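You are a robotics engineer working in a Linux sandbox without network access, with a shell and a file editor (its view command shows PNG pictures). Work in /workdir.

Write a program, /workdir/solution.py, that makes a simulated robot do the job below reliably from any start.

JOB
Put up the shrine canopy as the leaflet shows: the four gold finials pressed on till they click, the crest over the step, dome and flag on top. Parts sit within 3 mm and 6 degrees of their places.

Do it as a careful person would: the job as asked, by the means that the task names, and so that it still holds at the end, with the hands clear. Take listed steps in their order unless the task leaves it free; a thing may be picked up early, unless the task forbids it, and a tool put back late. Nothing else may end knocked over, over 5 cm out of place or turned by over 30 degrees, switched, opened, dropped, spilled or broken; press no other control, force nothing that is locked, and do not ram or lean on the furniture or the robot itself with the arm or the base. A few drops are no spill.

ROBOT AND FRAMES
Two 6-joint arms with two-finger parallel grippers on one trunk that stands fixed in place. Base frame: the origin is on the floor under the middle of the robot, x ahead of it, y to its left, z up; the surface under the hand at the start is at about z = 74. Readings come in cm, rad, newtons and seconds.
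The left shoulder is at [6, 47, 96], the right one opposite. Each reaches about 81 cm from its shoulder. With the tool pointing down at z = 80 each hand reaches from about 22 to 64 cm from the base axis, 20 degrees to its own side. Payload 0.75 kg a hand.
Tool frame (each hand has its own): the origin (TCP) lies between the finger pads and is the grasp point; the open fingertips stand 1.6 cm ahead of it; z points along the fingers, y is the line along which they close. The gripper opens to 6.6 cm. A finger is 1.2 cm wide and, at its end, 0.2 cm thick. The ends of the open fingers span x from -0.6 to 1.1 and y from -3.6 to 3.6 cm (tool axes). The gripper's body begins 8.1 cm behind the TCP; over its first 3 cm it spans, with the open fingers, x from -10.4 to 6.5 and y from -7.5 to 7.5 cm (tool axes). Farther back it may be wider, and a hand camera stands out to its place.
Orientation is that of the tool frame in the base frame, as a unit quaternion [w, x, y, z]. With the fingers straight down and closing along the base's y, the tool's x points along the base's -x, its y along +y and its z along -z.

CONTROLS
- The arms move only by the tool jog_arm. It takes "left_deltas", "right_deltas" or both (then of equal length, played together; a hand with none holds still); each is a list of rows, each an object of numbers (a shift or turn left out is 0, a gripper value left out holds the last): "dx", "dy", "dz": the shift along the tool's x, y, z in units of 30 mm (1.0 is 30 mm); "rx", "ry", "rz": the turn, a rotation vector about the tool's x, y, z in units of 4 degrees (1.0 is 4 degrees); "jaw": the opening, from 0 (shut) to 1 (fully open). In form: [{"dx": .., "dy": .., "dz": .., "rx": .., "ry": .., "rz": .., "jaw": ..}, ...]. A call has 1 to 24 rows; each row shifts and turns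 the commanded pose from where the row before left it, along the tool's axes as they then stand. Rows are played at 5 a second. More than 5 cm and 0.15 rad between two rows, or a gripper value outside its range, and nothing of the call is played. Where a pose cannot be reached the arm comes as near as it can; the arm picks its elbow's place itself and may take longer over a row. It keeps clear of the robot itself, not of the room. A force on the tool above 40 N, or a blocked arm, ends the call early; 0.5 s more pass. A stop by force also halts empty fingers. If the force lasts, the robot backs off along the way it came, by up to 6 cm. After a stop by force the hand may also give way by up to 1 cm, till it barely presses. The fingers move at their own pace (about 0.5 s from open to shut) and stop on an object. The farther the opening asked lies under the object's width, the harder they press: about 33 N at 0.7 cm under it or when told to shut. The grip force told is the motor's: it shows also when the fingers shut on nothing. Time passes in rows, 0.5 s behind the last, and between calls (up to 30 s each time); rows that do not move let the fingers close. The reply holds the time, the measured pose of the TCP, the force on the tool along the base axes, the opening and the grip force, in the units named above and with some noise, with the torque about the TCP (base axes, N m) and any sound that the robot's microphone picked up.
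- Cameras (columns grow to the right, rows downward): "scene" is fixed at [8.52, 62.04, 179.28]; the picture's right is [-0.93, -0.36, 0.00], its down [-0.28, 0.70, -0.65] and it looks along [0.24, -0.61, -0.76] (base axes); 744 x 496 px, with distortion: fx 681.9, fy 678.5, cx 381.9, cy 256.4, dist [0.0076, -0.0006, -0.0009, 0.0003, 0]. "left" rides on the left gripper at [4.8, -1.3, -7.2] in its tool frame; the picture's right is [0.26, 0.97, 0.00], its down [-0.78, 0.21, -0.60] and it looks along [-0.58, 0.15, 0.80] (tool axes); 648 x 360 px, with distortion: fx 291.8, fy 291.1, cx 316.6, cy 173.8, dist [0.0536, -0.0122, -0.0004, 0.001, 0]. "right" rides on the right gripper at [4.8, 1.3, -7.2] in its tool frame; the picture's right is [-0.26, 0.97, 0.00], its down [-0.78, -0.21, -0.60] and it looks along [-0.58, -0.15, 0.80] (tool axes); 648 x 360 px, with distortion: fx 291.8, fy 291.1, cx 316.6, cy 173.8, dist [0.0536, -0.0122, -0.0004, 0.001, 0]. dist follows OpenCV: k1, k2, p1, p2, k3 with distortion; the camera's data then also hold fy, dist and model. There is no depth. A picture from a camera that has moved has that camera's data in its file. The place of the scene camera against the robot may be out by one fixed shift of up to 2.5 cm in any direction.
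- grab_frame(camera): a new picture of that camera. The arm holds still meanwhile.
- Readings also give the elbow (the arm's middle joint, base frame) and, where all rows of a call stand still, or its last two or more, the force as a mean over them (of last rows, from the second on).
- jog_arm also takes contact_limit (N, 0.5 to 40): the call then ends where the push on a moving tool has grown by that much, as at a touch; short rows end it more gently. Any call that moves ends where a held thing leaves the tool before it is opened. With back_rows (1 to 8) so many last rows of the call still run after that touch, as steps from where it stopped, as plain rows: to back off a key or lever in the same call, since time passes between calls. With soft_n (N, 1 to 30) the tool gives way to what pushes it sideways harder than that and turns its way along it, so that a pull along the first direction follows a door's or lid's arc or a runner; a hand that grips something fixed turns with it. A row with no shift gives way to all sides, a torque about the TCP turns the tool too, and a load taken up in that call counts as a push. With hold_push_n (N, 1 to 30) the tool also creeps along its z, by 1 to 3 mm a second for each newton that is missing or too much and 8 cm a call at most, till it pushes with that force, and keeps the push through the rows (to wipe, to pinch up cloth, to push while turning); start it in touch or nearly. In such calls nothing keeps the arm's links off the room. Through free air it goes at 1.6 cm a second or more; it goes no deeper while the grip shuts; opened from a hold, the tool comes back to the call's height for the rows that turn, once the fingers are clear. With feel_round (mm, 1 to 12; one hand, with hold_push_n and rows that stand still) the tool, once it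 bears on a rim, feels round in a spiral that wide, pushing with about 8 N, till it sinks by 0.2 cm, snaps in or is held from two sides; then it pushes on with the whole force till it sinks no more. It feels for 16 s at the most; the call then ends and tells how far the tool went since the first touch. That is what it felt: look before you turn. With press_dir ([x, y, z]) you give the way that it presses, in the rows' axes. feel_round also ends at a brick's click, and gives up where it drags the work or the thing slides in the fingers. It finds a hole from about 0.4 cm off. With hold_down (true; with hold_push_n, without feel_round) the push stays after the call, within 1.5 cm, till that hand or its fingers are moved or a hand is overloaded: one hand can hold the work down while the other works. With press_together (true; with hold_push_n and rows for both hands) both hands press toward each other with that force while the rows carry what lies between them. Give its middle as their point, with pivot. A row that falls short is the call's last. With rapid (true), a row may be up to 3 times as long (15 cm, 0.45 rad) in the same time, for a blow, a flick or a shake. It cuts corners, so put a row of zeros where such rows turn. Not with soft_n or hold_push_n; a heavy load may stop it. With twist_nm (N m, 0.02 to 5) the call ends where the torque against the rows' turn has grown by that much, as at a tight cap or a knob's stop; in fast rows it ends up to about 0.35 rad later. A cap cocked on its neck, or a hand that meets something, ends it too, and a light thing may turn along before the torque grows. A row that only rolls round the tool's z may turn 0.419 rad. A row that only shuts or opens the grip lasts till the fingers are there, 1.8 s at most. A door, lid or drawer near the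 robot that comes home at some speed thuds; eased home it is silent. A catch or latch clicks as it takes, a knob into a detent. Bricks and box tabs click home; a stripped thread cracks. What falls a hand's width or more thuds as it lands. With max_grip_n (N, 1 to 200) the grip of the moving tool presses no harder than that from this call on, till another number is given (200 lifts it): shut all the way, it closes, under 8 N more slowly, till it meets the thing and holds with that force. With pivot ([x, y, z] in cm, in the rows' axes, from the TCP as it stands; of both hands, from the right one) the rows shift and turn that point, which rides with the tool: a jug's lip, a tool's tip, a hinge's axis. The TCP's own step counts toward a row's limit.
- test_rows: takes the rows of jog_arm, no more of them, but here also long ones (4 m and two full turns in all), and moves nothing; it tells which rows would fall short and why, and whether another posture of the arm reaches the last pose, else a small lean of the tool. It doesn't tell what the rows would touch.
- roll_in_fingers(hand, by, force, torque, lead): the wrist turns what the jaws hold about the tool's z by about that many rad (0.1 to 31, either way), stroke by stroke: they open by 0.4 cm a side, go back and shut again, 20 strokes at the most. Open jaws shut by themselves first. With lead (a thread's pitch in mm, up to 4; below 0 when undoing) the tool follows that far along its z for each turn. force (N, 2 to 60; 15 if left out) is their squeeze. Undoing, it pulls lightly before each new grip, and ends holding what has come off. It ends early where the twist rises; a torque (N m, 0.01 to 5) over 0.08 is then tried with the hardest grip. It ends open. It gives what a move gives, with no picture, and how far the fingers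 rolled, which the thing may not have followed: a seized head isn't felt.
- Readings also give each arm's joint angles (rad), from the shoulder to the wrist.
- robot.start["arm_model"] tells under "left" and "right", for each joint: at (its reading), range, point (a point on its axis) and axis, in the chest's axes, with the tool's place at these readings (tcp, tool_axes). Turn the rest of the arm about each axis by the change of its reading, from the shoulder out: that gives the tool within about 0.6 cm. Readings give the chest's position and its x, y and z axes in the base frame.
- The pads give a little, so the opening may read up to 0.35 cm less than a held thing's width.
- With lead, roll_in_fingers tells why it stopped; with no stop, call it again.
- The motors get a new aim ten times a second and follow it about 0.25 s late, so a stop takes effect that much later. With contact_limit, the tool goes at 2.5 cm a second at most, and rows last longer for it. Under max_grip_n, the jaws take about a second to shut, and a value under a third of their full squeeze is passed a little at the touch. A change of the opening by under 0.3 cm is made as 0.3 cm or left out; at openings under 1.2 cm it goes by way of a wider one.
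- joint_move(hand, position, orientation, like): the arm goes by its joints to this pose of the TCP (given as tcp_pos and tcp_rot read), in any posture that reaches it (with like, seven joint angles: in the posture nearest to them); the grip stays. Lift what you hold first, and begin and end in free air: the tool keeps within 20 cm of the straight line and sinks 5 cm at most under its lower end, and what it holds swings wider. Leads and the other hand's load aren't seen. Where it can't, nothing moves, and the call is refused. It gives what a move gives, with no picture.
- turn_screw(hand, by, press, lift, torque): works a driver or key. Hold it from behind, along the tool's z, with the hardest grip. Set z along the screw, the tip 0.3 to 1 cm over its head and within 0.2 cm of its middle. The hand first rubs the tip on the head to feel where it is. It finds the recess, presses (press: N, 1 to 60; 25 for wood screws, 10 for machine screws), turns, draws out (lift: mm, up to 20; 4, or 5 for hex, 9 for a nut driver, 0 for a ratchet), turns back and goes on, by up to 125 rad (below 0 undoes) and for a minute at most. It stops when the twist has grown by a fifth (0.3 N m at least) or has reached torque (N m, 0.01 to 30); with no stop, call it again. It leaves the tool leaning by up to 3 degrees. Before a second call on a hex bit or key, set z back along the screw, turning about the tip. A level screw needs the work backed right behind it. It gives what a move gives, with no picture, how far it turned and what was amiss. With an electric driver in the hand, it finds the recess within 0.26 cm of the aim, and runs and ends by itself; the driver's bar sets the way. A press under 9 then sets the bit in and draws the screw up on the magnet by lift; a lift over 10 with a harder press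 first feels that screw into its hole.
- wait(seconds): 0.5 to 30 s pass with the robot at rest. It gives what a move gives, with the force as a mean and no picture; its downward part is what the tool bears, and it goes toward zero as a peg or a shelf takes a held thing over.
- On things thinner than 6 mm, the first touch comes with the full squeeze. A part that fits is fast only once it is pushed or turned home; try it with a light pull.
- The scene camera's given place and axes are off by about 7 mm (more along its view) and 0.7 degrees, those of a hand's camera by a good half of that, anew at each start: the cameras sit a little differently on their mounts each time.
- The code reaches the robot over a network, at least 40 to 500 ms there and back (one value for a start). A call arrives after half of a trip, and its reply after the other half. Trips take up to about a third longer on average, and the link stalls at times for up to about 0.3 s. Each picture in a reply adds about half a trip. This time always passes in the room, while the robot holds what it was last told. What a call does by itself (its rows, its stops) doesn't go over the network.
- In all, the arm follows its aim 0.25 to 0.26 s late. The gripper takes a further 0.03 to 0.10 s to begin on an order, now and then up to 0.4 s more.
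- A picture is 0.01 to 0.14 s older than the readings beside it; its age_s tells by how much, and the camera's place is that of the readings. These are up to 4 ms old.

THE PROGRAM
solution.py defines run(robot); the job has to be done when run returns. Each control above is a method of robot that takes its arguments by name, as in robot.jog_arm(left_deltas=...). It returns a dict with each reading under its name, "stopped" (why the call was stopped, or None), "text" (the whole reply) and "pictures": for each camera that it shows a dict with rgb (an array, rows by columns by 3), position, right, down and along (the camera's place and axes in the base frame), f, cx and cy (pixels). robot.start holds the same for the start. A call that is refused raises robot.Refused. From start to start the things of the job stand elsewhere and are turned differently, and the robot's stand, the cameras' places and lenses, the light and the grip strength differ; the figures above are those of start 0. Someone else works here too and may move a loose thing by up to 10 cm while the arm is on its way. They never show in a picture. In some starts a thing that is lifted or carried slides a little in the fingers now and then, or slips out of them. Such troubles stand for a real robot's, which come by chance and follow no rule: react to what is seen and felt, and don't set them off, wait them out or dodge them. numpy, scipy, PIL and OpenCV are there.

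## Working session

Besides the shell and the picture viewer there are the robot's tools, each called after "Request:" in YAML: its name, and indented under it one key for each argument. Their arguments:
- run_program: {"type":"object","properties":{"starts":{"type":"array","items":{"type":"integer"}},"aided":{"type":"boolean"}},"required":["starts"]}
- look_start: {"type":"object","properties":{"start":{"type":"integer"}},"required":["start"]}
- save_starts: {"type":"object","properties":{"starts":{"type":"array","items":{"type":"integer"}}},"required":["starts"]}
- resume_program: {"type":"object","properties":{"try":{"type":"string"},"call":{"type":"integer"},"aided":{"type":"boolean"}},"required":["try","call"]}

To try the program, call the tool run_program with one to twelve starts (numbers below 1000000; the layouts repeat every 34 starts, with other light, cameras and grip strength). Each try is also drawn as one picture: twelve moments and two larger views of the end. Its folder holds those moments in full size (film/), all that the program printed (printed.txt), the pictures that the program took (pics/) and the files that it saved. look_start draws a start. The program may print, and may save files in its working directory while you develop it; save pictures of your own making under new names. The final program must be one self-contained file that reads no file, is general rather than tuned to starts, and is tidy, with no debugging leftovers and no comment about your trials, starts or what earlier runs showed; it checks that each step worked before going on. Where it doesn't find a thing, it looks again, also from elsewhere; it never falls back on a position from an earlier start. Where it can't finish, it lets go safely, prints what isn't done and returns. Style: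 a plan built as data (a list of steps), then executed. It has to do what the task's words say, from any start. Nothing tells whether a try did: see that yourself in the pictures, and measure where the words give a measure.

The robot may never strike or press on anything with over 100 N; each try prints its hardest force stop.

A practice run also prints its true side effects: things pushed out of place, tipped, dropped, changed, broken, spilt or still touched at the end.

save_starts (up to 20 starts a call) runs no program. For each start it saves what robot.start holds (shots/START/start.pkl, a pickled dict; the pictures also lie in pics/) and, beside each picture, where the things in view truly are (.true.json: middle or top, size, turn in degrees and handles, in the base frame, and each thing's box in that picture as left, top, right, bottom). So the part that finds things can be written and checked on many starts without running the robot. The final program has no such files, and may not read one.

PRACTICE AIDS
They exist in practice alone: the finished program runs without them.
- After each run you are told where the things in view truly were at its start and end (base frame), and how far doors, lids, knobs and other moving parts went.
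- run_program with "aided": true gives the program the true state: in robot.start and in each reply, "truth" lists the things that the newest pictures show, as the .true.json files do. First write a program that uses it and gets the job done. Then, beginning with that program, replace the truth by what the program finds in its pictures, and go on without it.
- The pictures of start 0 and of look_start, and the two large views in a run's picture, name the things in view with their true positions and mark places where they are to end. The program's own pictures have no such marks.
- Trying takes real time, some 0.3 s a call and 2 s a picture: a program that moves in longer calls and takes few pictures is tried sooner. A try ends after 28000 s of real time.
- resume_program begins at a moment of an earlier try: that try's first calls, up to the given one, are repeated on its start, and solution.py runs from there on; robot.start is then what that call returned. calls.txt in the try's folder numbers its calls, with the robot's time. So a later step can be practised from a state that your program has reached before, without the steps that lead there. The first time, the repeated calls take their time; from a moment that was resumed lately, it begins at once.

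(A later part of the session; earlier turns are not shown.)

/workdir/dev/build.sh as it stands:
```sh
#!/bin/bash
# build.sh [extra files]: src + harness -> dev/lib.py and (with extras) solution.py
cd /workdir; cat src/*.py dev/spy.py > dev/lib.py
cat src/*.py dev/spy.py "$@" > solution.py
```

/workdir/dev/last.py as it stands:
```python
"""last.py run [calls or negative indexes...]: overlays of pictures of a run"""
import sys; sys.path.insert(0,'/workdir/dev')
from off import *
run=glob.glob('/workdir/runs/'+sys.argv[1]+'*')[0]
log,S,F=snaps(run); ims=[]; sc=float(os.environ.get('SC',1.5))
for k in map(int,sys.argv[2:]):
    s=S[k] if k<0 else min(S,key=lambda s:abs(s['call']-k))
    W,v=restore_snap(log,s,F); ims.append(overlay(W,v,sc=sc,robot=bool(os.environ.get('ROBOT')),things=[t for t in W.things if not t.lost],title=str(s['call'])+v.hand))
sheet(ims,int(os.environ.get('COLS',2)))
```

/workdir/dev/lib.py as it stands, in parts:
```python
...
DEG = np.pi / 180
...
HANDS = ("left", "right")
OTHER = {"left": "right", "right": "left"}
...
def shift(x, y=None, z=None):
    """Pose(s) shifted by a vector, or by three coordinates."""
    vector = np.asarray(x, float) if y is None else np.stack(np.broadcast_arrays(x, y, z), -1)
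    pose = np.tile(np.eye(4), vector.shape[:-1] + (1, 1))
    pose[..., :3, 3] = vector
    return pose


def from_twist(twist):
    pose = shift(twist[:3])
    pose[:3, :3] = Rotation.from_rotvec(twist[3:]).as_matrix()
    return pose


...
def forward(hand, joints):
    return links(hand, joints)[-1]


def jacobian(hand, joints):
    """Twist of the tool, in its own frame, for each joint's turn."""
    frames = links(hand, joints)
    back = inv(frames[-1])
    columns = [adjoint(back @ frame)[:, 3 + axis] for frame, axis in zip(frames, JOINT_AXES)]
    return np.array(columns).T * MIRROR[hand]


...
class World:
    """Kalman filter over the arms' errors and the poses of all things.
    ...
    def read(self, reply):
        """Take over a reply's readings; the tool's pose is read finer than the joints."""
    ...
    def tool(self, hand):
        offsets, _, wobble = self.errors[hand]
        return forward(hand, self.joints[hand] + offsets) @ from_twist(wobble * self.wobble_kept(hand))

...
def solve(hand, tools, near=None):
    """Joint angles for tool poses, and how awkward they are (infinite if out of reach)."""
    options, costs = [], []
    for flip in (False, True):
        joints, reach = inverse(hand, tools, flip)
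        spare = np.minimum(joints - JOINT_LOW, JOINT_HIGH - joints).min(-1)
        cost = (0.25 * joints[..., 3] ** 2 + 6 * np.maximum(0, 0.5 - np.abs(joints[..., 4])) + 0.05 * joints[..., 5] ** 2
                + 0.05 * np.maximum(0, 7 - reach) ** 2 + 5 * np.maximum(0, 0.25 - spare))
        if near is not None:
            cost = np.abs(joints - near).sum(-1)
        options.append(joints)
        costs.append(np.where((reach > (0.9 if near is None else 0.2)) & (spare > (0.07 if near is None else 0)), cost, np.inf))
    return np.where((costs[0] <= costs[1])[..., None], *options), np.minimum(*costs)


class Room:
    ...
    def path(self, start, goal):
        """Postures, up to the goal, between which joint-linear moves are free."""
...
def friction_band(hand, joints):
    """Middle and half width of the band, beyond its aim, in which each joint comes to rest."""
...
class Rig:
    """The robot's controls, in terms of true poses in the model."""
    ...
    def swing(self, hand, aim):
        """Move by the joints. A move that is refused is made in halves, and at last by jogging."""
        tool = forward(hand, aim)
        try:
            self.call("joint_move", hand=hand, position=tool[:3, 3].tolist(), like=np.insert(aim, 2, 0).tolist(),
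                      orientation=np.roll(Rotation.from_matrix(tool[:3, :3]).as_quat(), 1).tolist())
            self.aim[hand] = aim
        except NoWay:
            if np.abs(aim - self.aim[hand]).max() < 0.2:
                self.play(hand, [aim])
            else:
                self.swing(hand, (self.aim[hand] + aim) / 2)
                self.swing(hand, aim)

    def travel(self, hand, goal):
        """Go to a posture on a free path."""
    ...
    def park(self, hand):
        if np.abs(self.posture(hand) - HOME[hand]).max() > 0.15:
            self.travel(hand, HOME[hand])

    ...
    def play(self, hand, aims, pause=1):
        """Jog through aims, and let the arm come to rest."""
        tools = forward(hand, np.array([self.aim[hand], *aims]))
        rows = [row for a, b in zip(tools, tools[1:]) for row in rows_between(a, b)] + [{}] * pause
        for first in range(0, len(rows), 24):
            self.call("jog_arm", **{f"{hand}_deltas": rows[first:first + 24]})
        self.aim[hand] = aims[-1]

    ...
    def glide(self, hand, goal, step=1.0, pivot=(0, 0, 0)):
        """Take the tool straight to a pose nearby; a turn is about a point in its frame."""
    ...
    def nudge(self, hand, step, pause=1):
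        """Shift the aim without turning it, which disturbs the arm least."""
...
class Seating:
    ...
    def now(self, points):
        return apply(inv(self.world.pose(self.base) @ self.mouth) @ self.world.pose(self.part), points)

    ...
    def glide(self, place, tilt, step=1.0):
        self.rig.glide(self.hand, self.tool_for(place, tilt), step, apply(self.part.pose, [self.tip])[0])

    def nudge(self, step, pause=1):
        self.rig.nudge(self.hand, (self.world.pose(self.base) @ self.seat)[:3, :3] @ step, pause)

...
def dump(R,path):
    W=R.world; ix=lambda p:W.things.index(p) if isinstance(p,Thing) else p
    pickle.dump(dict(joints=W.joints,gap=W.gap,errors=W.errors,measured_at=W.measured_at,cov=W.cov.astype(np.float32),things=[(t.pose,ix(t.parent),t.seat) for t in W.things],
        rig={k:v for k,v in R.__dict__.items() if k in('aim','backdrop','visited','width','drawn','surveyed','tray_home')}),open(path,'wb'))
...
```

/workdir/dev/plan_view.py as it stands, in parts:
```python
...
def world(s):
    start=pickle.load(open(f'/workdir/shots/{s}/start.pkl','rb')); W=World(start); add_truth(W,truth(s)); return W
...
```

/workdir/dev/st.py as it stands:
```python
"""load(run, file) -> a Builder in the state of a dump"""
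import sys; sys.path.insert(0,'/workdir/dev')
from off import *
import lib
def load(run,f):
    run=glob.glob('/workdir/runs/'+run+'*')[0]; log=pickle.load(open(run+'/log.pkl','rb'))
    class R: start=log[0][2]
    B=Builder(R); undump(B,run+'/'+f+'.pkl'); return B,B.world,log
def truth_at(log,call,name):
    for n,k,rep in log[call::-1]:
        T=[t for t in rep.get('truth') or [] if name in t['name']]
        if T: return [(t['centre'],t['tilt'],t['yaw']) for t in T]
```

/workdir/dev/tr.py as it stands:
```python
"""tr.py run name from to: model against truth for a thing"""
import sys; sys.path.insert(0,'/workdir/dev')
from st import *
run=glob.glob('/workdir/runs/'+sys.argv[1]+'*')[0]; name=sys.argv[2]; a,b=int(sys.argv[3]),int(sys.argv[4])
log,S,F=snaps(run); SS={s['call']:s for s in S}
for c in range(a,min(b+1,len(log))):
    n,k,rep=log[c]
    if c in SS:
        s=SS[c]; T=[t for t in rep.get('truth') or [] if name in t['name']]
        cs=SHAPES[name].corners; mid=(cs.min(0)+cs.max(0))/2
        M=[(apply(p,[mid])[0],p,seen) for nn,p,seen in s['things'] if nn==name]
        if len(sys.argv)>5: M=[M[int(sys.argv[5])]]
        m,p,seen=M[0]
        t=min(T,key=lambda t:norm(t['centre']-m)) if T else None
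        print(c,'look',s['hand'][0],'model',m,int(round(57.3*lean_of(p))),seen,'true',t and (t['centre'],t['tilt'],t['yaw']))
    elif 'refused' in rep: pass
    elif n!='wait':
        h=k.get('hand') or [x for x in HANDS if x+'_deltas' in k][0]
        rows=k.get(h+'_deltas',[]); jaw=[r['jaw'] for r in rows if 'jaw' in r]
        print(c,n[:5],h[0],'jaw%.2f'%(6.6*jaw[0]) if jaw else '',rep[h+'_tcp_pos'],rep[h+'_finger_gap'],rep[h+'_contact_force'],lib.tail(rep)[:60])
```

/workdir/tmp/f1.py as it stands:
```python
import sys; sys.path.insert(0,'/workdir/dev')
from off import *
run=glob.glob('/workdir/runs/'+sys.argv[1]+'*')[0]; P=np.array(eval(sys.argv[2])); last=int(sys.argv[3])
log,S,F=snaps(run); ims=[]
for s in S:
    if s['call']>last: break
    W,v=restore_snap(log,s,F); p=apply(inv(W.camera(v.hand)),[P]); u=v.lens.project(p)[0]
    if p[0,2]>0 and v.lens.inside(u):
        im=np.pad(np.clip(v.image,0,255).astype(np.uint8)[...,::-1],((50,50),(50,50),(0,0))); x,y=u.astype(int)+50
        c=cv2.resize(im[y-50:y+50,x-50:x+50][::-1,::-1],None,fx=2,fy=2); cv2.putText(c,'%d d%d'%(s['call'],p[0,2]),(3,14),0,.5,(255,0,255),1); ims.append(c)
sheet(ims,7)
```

```bash
cd /workdir && sed -i "s#run=glob.glob('/workdir/runs/'+sys.argv\[1\]+'\*')\[0\]#run=sorted(glob.glob('/workdir/runs/'+sys.argv[1]+'*'))[0]#" dev/tr.py dev/last.py tmp/f1.py && sed -i "s#run=glob.glob('/workdir/runs/'+run+'\*')\[0\]#run=sorted(glob.glob('/workdir/runs/'+run+'*'))[0]#" dev/st.py && python3 dev/tr.py 027_start1 roof 495 506; cat > tmp/j1.py <<'EOF'
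import sys; sys.path.insert(0,'/workdir/dev')
from st import *
run=sorted(glob.glob('/workdir/runs/'+sys.argv[1]+'*'))[0]; h=sys.argv[2]; a,b=int(sys.argv[3]),int(sys.argv[4])
log=pickle.load(open(run+'/log.pkl','rb')); W=World(log[0][2]); aim=None; prev=None
for c,(n,k,rep) in enumerate(log[:b+1]):
    if 'clock' not in rep: continue
    W.read(rep); q=W.joints[h]; old=aim
    if n=='joint_move' and k['hand']==h: aim=np.delete(k['like'],2)
    if n=='jog_arm' and h+'_deltas' in k and aim is not None:
        T=forward(h,aim)
        for r in k[h+'_deltas']: T=T@from_twist(np.array([r.get(x,0) for x in('dx','dy','dz','rx','ry','rz')])*np.repeat([3,4*DEG],3))
        aim=solve(h,T,aim)[0]
    if c>=a and aim is not None:
        mid,half=friction_band(h,q)
        print(c,n[:5],'cmd',(forward(h,aim)-forward(h,old))[:3,3],'got',(forward(h,q)-forward(h,prev))[:3,3],'dq',((q-prev)*1000).round(),'band',((q-aim-mid)/half).round(1),rep[h+'_contact_force'])
    prev=q
EOF
python3 tmp/j1.py 027_start2 left 300 326
```

```text
495 jog_a l  [34.92, 7.69, 93.33] 3.63 [-0.3, -0.8, -6.9] 
496 look l model [ 58.69 -38.71  77.77] 0 (73, 78) true ([58.9, -38.8, 77.7], 0, -84.0)
497 look r model [ 58.69 -38.71  77.77] 0 (0, 0) true ([58.9, -38.8, 77.7], 0, -84.0)
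498 joint l  [26.44, 47.06, 108.0] 3.63 [8.5, -1.0, 4.5] 
500 jog_a r jaw6.60 [43.05, -11.42, 95.46] 6.57 [-5.5, -3.8, -0.1] 
501 joint r  [57.95, -39.59, 84.33] 6.57 [2.4, 0.7, 4.7] 
503 look r model [ 56.89 -41.16  77.77] 0 (97, 102) true ([57.2, -41.2, 77.7], 0, -85.0)
504 jog_a r jaw6.60 [57.86, -39.66, 84.16] 6.57 [1.8, 0.5, 3.5] 
505 joint r  [56.16, -42.1, 84.18] 6.57 [14.4, 0.7, -2.7] 
300 jog_a cmd [ 0.4   0.14 -0.57] got [ 0.2   0.13 -0.66] dq [-4. 16. -6. -1. -3. -2.] band [ 1.2 -0.9  1.3  0.3  1.1  1.1] [-11.4, 11.5, 1.5]
303 jog_a cmd [ 0.07 -0.06 -0.29] got [ 0.08 -0.03 -0.23] dq [-1.  5. -1. -0. -5. -0.] band [ 1.1 -1.   1.6  0.2  0.9  1.1] [-10.3, 11.1, 2.3]
304 jog_a cmd [ 0.03 -0.03 -1.19] got [ 0.26 -0.3  -0.62] dq [  0.  13.  -0.  -1. -28.  -0.] band [ 1.3 -1.3  0.4  0.1  0.3  0.4] [-2.2, 1.0, 7.4]
307 jog_a cmd [ 0.3  -0.44  4.91] got [-0.01  0.01  2.17] dq [ -1. -30. -23.   4.  58.  -2.] band [ 0.7  1.1  0.3 -0.1  1.   2.6] [-2.9, 1.7, -7.1]
308 jog_a cmd [-0.55  0.49 -2.34] got [-0.16  0.27 -0.96] dq [  1.  -2.  39.  -7. -45.   5.] band [-1.6  0.1 -0.5  2.4 -0.6 -1.4] [0.1, -0.2, -1.5]
311 jog_a cmd [-0.05 -0.06 -0.57] got [ 0.04 -0.08  0.04] dq [ 3.  0. -1. -7. -2.  6.] band [-0.9 -0.3 -1.6 -0.1  2.8  0.4] [4.2, -3.6, 2.0]
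312 jog_a cmd [-0.15  0.1  -0.81] got [-0.13  0.03 -0.61] dq [  2.   0.  23.  -1. -32.   1.] band [-0.6 -0.6 -0.8 -0.2  0.6 -0.2] [4.6, -5.5, 2.8]
313 jog_a cmd [-0.03  0.11 -0.28] got [-0.09  0.08 -0.23] dq [ 0. -0.  9.  1. -8.  0.] band [-0.1 -0.7 -0.7  0.1  0.9  0.1] [4.6, -5.5, 3.1]
314 jog_a cmd [ 0.07  0.03 -0.91] got [ 0.09 -0.1  -0.38] dq [ -0.   4.   7.   0. -21.   0.] band [ 0.5 -1.2 -0.6  0.4  0.8  0.3] [2.2, -3.5, 7.3]
317 jog_a cmd [ 0.38 -0.52  4.87] got [-0.03  0.03  2.16] dq [ -1. -32. -21.   4.  57.  -5.] band [ 0.2  1.1  0.6 -0.4  0.7  1.8] [-2.0, 2.3, -7.8]
318 jog_a cmd [-0.17  0.3  -3.32] got [-0.06 -0.01 -1.18] dq [-0. 26. -7.  4. -4. -5.] band [ 0.9 -1.   1.7  0.9 -0.5  0.5] [-6.9, 8.2, 1.2]
321 jog_a cmd [ 0.13  0.08 -0.36] got [ 0.16  0.07 -0.23] dq [-3.  6. -2.  1. -3. -5.] band [ 0.7 -1.1  1.1  1.   1.  -0.8] [-6.2, 7.2, 2.4]
322 jog_a cmd [-0.03 -0.03 -1.28] got [ 0.23 -0.28 -0.79] dq [  0.  15.   2.  -1. -31.  -0.] band [ 0.5 -1.3 -0.3  1.1  0.5 -2.1] [3.2, -3.6, 9.0]
325 jog_a cmd [ 0.37 -0.54  4.98] got [-0.15  0.11  2.06] dq [  1. -36.  -9.   2.  47.   0.] band [ 0.7  0.9  2.7 -0.8 -2.2  3.8] [-1.6, 2.0, -7.1]
326 jog_a cmd [-0.71  0.76 -3.67] got [ 0.02  0.19 -0.93] dq [  0.  15.   6.  -9. -12.   9.] band [-0.8 -1.  -1.4 -0.3  1.  -1. ] [2.9, -3.2, 4.2]
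```

```bash
cd /workdir && python3 - <<'EOF'
import sys; sys.path.insert(0,'/workdir/dev')
from st import *
P=[]
for r in sorted(glob.glob('runs/027*')):
    log=pickle.load(open(r+'/log.pkl','rb')); first=False
    for l in open(r+'/log.txt'):
        if ' cost ' in l and 'spot' not in l: first=True
        if ' tip ' in l and first:
            first=False; c=int(l.split()[0]); h=log[c-1][1]['camera']
            rep=[x[2] for x in log[:c] if 'clock' in x[2]][-1]; P.append((h,np.delete(rep[h+'_joint angles'],2)))
pickle.dump(P,open('tmp/postures.pkl','wb')); print(len(P))
EOF
cat > tmp/x2.py <<'EOF'

def step_c(R,hand,step,thr=-0.4,which=(0,1,1,0,0,0)):
    q=R.world.joints[hand]; aim=R.aim[hand]
    goal=solve(hand,shift(step)@forward(hand,q),q)[0]; dq=goal-q
    mid,half=friction_band(hand,q); way=np.clip(dq/0.003,-1,1); b=np.clip((q-aim-mid)/half,-1,1)
    slack=np.where(np.sign(way)*b>thr,(np.sign(way)+b)*half*np.abs(way),0)*np.array(which)
    base=solve(hand,shift(step)@forward(hand,aim),aim)[0]
    R.play(hand,[aim+slack,base+slack])
def _run(robot):
    R=Rig(robot); W=R.world; P=pickle.load(open('/workdir/tmp/postures.pkl','rb')); rng=np.random.default_rng(int(abs(robot.start['left_tcp_pos'][0])*100)); out=[]
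    for h in HANDS: R.park(h)
    for i in rng.permutation(len(P))[:14]:
        h,q=P[i]; T=forward(h,q); T[2,3]=max(T[2,3],97); q,c=solve(h,T,q)
        try:
            if c>2: continue
            R.park(OTHER[h]); R.travel(h,q)
            for m in rng.permutation(list('ABCDE')*2):
                R.glide(h,shift(rng.normal(0,.25,3)*(1,1,0)+(0,0,2.5))@T@from_twist(np.r_[0,0,0,rng.normal(0,1.5*DEG,3)]))
                R.glide(h,shift(0,0,1.1)@T); o=T[:3,3]+rng.normal(0,.08,3)*(1,1,0); now=lambda:W.tool(h)[:3,3]-o; n0=len(SPY[0].log)
                def go(z,m=m):
                    s=np.minimum(-now()+(0,0,z),(9,9,0))
                    if m in'AE': R.nudge(h,s)
                    elif m=='B': R.glide(h,shift(s)@W.tool(h))
                    elif m=='C': step_c(R,h,s)
                    elif m=='D': step_c(R,h,s,which=(1,1,1,1,1,1))
                if m=='E': R.glide(h,shift(-now()+(0,0,.75))@W.tool(h))
                for z in (.65,.45,.35) if m=='A' else (.5,.3) if m=='E' else (.7,.35):
                    if m!='A' or norm(now()[:2])>.06 or now()[2]>.9: go(z)
                a=now(); go(-.15); out.append((m,h,i,*a,*now()))
        except Trouble as t: log(t)
    pickle.dump(out,open('out.pkl','wb'))
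EOF
bash dev/build.sh tmp/x2.py
```

```text
125
```

Request:
run_program:
  starts: [2,5,9]
  aided: true

```text
start 2: the program ran to its end; ended at 942 s after 618 calls; force stops 0; side effects: none; picture: runs/028_start2/film.png
truly, at the start (base frame, cm): canopy plinth middle [50.5, -2.8, 75.4], turned -93.0 degrees; pillar middle [56.8, 34.5, 82.4], turned -93.0 degrees; pillar middle [56.5, 28.9, 82.4], turned -93.0 degrees; pillar middle [56.3, 23.3, 82.4], turned -93.0 degrees; pillar middle [56.1, 17.7, 82.4], turned -93.0 degrees; back screen middle [63.4, 25.8, 80.7], turned -93.0 degrees; side railing middle [49.2, 32.4, 77.2], turned -93.0 degrees; side railing middle [48.7, 20.4, 77.2], turned -93.0 degrees; canopy roof middle [58.4, -33.2, 77.7], turned -98.0 degrees; dome middle [31.9, -24.7, 76.5], turned -171.0 degrees; saffron flag middle [34.3, -11.2, 74.4], turned -55.0 degrees; crest middle [43.1, -37.6, 77.6], turned -98.0 degrees; gold finial middle [42.3, 35.1, 77.7], turned -93.0 degrees; gold finial middle [42.1, 29.5, 77.7], turned -93.0 degrees; gold finial middle [41.8, 23.9, 77.7], turned -93.0 degrees; gold finial middle [41.6, 18.3, 77.7], turned -93.0 degrees
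truly, at the end (base frame, cm): canopy plinth middle [50.5, -2.8, 75.4], turned -93.0 degrees; pillar middle [56.8, 34.5, 82.4], turned -93.0 degrees; pillar middle [56.5, 28.9, 82.4], turned -93.0 degrees; pillar middle [56.3, 23.3, 82.4], turned -93.0 degrees; pillar middle [56.1, 17.7, 82.4], turned -93.0 degrees; back screen middle [63.4, 25.8, 80.7], turned -93.0 degrees; side railing middle [49.2, 32.4, 77.2], turned -93.0 degrees; side railing middle [48.7, 20.4, 77.2], turned -93.0 degrees; canopy roof middle [58.4, -33.2, 77.7], turned -98.0 degrees; dome middle [31.9, -24.7, 76.5], turned -171.0 degrees; crest middle [43.1, -37.6, 77.6], turned -98.0 degrees; gold finial middle [42.3, 35.1, 77.7], turned -93.0 degrees; gold finial middle [42.1, 29.5, 77.7], turned -93.0 degrees; gold finial middle [41.8, 23.9, 77.7], turned -93.0 degrees; gold finial middle [41.6, 18.3, 77.7], turned -93.0 degrees; roof board middle [53.5, -32.4, 75.0], turned -98.0 degrees

start 5: the program ran to its end; ended at 964 s after 694 calls; force stops 0; side effects: none; picture: runs/028_start5/film.png
truly, at the start (base frame, cm): canopy plinth middle [46.1, -14.8, 75.4], turned -76.0 degrees; pillar middle [47.5, 23.7, 82.4], turned -88.0 degrees; pillar middle [47.7, 18.1, 82.4], turned -88.0 degrees; pillar middle [47.9, 12.5, 82.4], turned -88.0 degrees; pillar middle [48.1, 6.9, 82.4], turned -88.0 degrees; back screen middle [54.8, 15.6, 80.7], turned -88.0 degrees; side railing middle [40.1, 21.1, 77.2], turned -88.0 degrees; side railing middle [40.5, 9.1, 77.2], turned -88.0 degrees; canopy roof middle [49.2, -43.6, 77.7], turned -84.0 degrees; dome middle [28.8, -15.7, 77.1], turned 20.0 degrees; saffron flag middle [28.2, -49.0, 74.4], turned 50.0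 degrees; crest middle [35.5, -51.8, 77.6], turned -84.0 degrees; gold finial middle [33.0, 23.2, 77.7], turned -88.0 degrees; gold finial middle [33.2, 17.6, 77.7], turned -88.0 degrees; gold finial middle [33.4, 12.0, 77.7], turned -88.0 degrees; gold finial middle [33.6, 6.4, 77.7], turned -88.0 degrees
truly, at the end (base frame, cm): canopy plinth middle [46.1, -14.8, 75.4], turned -76.0 degrees; pillar middle [47.5, 23.7, 82.4], turned -88.0 degrees; pillar middle [47.7, 18.1, 82.4], turned -88.0 degrees; pillar middle [47.9, 12.5, 82.4], turned -88.0 degrees; pillar middle [48.1, 6.9, 82.4], turned -88.0 degrees; back screen middle [54.8, 15.6, 80.7], turned -88.0 degrees; side railing middle [40.1, 21.1, 77.2], turned -88.0 degrees; side railing middle [40.5, 9.1, 77.2], turned -88.0 degrees; canopy roof middle [49.2, -43.6, 77.7], turned -84.0 degrees; dome middle [28.8, -15.7, 77.1], turned 20.0 degrees; saffron flag middle [28.2, -49.0, 74.4], turned 50.0 degrees; crest middle [35.5, -51.8, 77.6], turned -84.0 degrees; gold finial middle [33.0, 23.2, 77.7], turned -88.0 degrees; gold finial middle [33.2, 17.6, 77.7], turned -88.0 degrees; gold finial middle [33.4, 12.0, 77.7], turned -88.0 degrees; gold finial middle [33.6, 6.4, 77.7], turned -88.0 degrees

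start 9: the program ran to its end; ended at 778 s after 510 calls; force stops 0; side effects: none; picture: runs/028_start9/film.png
truly, at the start (base frame, cm): canopy plinth middle [48.9, -11.8, 75.4], turned -99.0 degrees; pillar middle [52.2, 28.6, 82.4], turned -87.0 degrees; pillar middle [52.4, 23.0, 82.4], turned -87.0 degrees; pillar middle [52.7, 17.4, 82.4], turned -87.0 degrees; pillar middle [53.0, 11.8, 82.4], turned -87.0 degrees; back screen middle [59.6, 20.6, 80.7], turned -87.0 degrees; side railing middle [44.8, 25.8, 77.2], turned -87.0 degrees; side railing middle [45.4, 13.8, 77.2], turned -87.0 degrees; canopy roof middle [53.9, -39.1, 77.7], turned -97.0 degrees; dome middle [32.1, -17.4, 77.1], turned -125.0 degrees; saffron flag middle [34.6, -4.1, 74.4], turned 10.0 degrees; crest middle [38.6, -43.8, 77.6], turned -97.0 degrees; gold finial middle [37.7, 27.8, 77.7], turned -87.0 degrees; gold finial middle [38.0, 22.2, 77.7], turned -87.0 degrees; gold finial middle [38.3, 16.6, 77.7], turned -87.0 degrees; gold finial middle [38.5, 11.1, 77.7], turned -87.0 degrees
truly, at the end (base frame, cm): canopy plinth middle [48.9, -11.8, 75.4], turned -99.0 degrees; pillar middle [52.2, 28.6, 82.4], turned -87.0 degrees; pillar middle [52.4, 23.0, 82.4], turned -87.0 degrees; pillar middle [52.7, 17.4, 82.4], turned -87.0 degrees; pillar middle [53.0, 11.8, 82.4], turned -87.0 degrees; back screen middle [59.6, 20.6, 80.7], turned -87.0 degrees; side railing middle [44.8, 25.8, 77.2], turned -87.0 degrees; side railing middle [45.4, 13.8, 77.2], turned -87.0 degrees; canopy roof middle [53.9, -39.1, 77.7], turned -97.0 degrees; dome middle [32.1, -17.4, 77.1], turned -125.0 degrees; saffron flag middle [34.6, -4.1, 74.4], turned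 10.0 degrees; crest middle [38.6, -43.8, 77.6], turned -97.0 degrees; gold finial middle [37.7, 27.8, 77.7], turned -87.0 degrees; gold finial middle [38.0, 22.2, 77.7], turned -87.0 degrees; gold finial middle [38.3, 16.6, 77.7], turned -87.0 degrees; gold finial middle [38.5, 11.1, 77.7], turned -87.0 degrees
```

```bash
cd /workdir && cat > tmp/a2.py <<'EOF'
import pickle,glob,numpy as np,sys
np.set_printoptions(precision=2,suppress=True)
O=[o for f in glob.glob('runs/%s*/out.pkl'%sys.argv[1]) for o in pickle.load(open(f,'rb'))]
for m in sorted({o[0] for o in O}):
    X=np.array([o[3:] for o in O if o[0]==m]); r=lambda a:np.percentile(np.linalg.norm(a,axis=1),[50,75,90,97])
    print(m,len(X),'before',r(X[:,:2]),'z',np.percentile(X[:,2],[3,50,97]),'end',r(X[:,3:5]),'z',np.percentile(X[:,5],[3,50,97]))
EOF
python3 tmp/a2.py 028
```

```text
A 65 before [0.05 0.1  0.13 0.14] z [0.   0.4  0.82] end [0.07 0.11 0.19 0.25] z [-0.21 -0.04  0.43]
B 65 before [0.07 0.1  0.14 0.16] z [0.2  0.41 0.67] end [0.07 0.1  0.12 0.14] z [-0.38 -0.08  0.17]
C 63 before [0.08 0.12 0.15 0.19] z [0.03 0.32 0.6 ] end [0.07 0.1  0.15 0.2 ] z [-0.42 -0.15  0.17]
D 64 before [0.07 0.1  0.15 0.17] z [-0.03  0.35  0.55] end [0.06 0.1  0.13 0.15] z [-0.59 -0.15  0.06]
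E 65 before [0.06 0.1  0.12 0.16] z [-0.14  0.28  0.69] end [0.06 0.1  0.13 0.17] z [-0.41 -0.07  0.2 ]
```

```bash
cd /workdir && cat > tmp/k1.py <<'EOF'
import sys; sys.path.insert(0,'/workdir/dev')
from st import *
E=[]
for r in sorted(glob.glob('runs/027*')):
    log=pickle.load(open(r+'/log.pkl','rb')); W=World(log[0][2]); aim={}
    for c,(n,k,rep) in enumerate(log):
        if 'clock' not in rep: continue
        W.read(rep)
        for h in HANDS:
            if n=='joint_move' and k['hand']==h: aim[h]=np.delete(k['like'],2)
            elif n=='jog_arm' and h+'_deltas' in k and aim.get(h) is not None:
                T=forward(h,aim[h])
                for x in k[h+'_deltas']: T=T@from_twist(np.array([x.get(y,0) for y in('dx','dy','dz','rx','ry','rz')])*np.repeat([3,4*DEG],3))
                aim[h]=solve(h,T,aim[h])[0]
            else: continue
            if rep['stopped'] or 'out of reach' in rep['text']: aim[h]=None; continue
            if n=='jog_arm':
                q=W.joints[h]; R=forward(h,q)[:3,:3]; w=np.r_[R.T@rep[h+'_contact_force']/100,R.T@rep[h+'_moment']]
                mid,half=friction_band(h,q); E.append(np.r_[jacobian(h,q).T@w,(q-aim[h]-mid)*1000,half*1000,rep[h+'_contact_force'][2]])
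E=np.array(E)
for nm,m in (('all',np.ones(len(E),bool)),('pressing',E[:,-1]>12)):
  print(nm,m.sum())
  for j in range(6):
    t,d=E[m,j],E[m,6+j]; A=np.c_[t,np.ones(len(t))]; s=np.linalg.lstsq(A,d,rcond=None)[0]
    print(j,'mrad/Nm',s,'resid %.1f'%np.std(d-A@s),'torque range',np.percentile(t,[2,50,98]))
EOF
python3 tmp/k1.py
```

```text
all 2940
0 mrad/Nm [ 0.37 -0.42] resid 3.0 torque range [-1.88 -0.04  1.8 ]
1 mrad/Nm [ 3.66 -4.57] resid 15.3 torque range [-10.29  -0.49   4.06]
2 mrad/Nm [2.2  0.07] resid 5.3 torque range [-9.2  -0.94  4.98]
3 mrad/Nm [ 3.4  -0.12] resid 4.6 torque range [-0.8  -0.01  0.73]
4 mrad/Nm [0.18 0.81] resid 5.7 torque range [-4.32 -0.28  3.83]
5 mrad/Nm [ 8.45 -0.43] resid 5.2 torque range [-0.09 -0.    0.1 ]
pressing 154
0 mrad/Nm [3.56 0.97] resid 3.3 torque range [-1.03  0.07  1.06]
1 mrad/Nm [ 3.79 -0.47] resid 6.9 torque range [-17.02  -9.54  -5.1 ]
2 mrad/Nm [ 2.18 -1.3 ] resid 4.1 torque range [-13.46  -8.81  -1.62]
3 mrad/Nm [ 9.79 -0.73] resid 3.8 torque range [-2.55  0.07  1.57]
4 mrad/Nm [4.39 8.65] resid 5.2 torque range [-5.47 -3.37  3.09]
5 mrad/Nm [33.51  0.76] resid 5.0 torque range [-0.18 -0.01  0.09]
```

```bash
cd /workdir && ls && wc -l src/*.py && cat dev/build.sh
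```

```text
dev
pics
runs
shots
solution.py
src
start0
tmp
    43 src/00_head.py
   119 src/10_maths.py
   192 src/20_shapes.py
   240 src/30_vision.py
   315 src/40_world.py
    87 src/45_finding.py
   107 src/50_room.py
   178 src/60_rig.py
   132 src/65_scout.py
   127 src/70_grasps.py
   254 src/80_handling.py
   140 src/85_seating.py
   189 src/90_job.py
    54 src/95_plan.py
  2177 total
#!/bin/bash
# build.sh [extra files]: src + harness -> dev/lib.py and (with extras) solution.py
cd /workdir; cat src/*.py dev/spy.py > dev/lib.py
cat src/*.py dev/spy.py "$@" > solution.py
```

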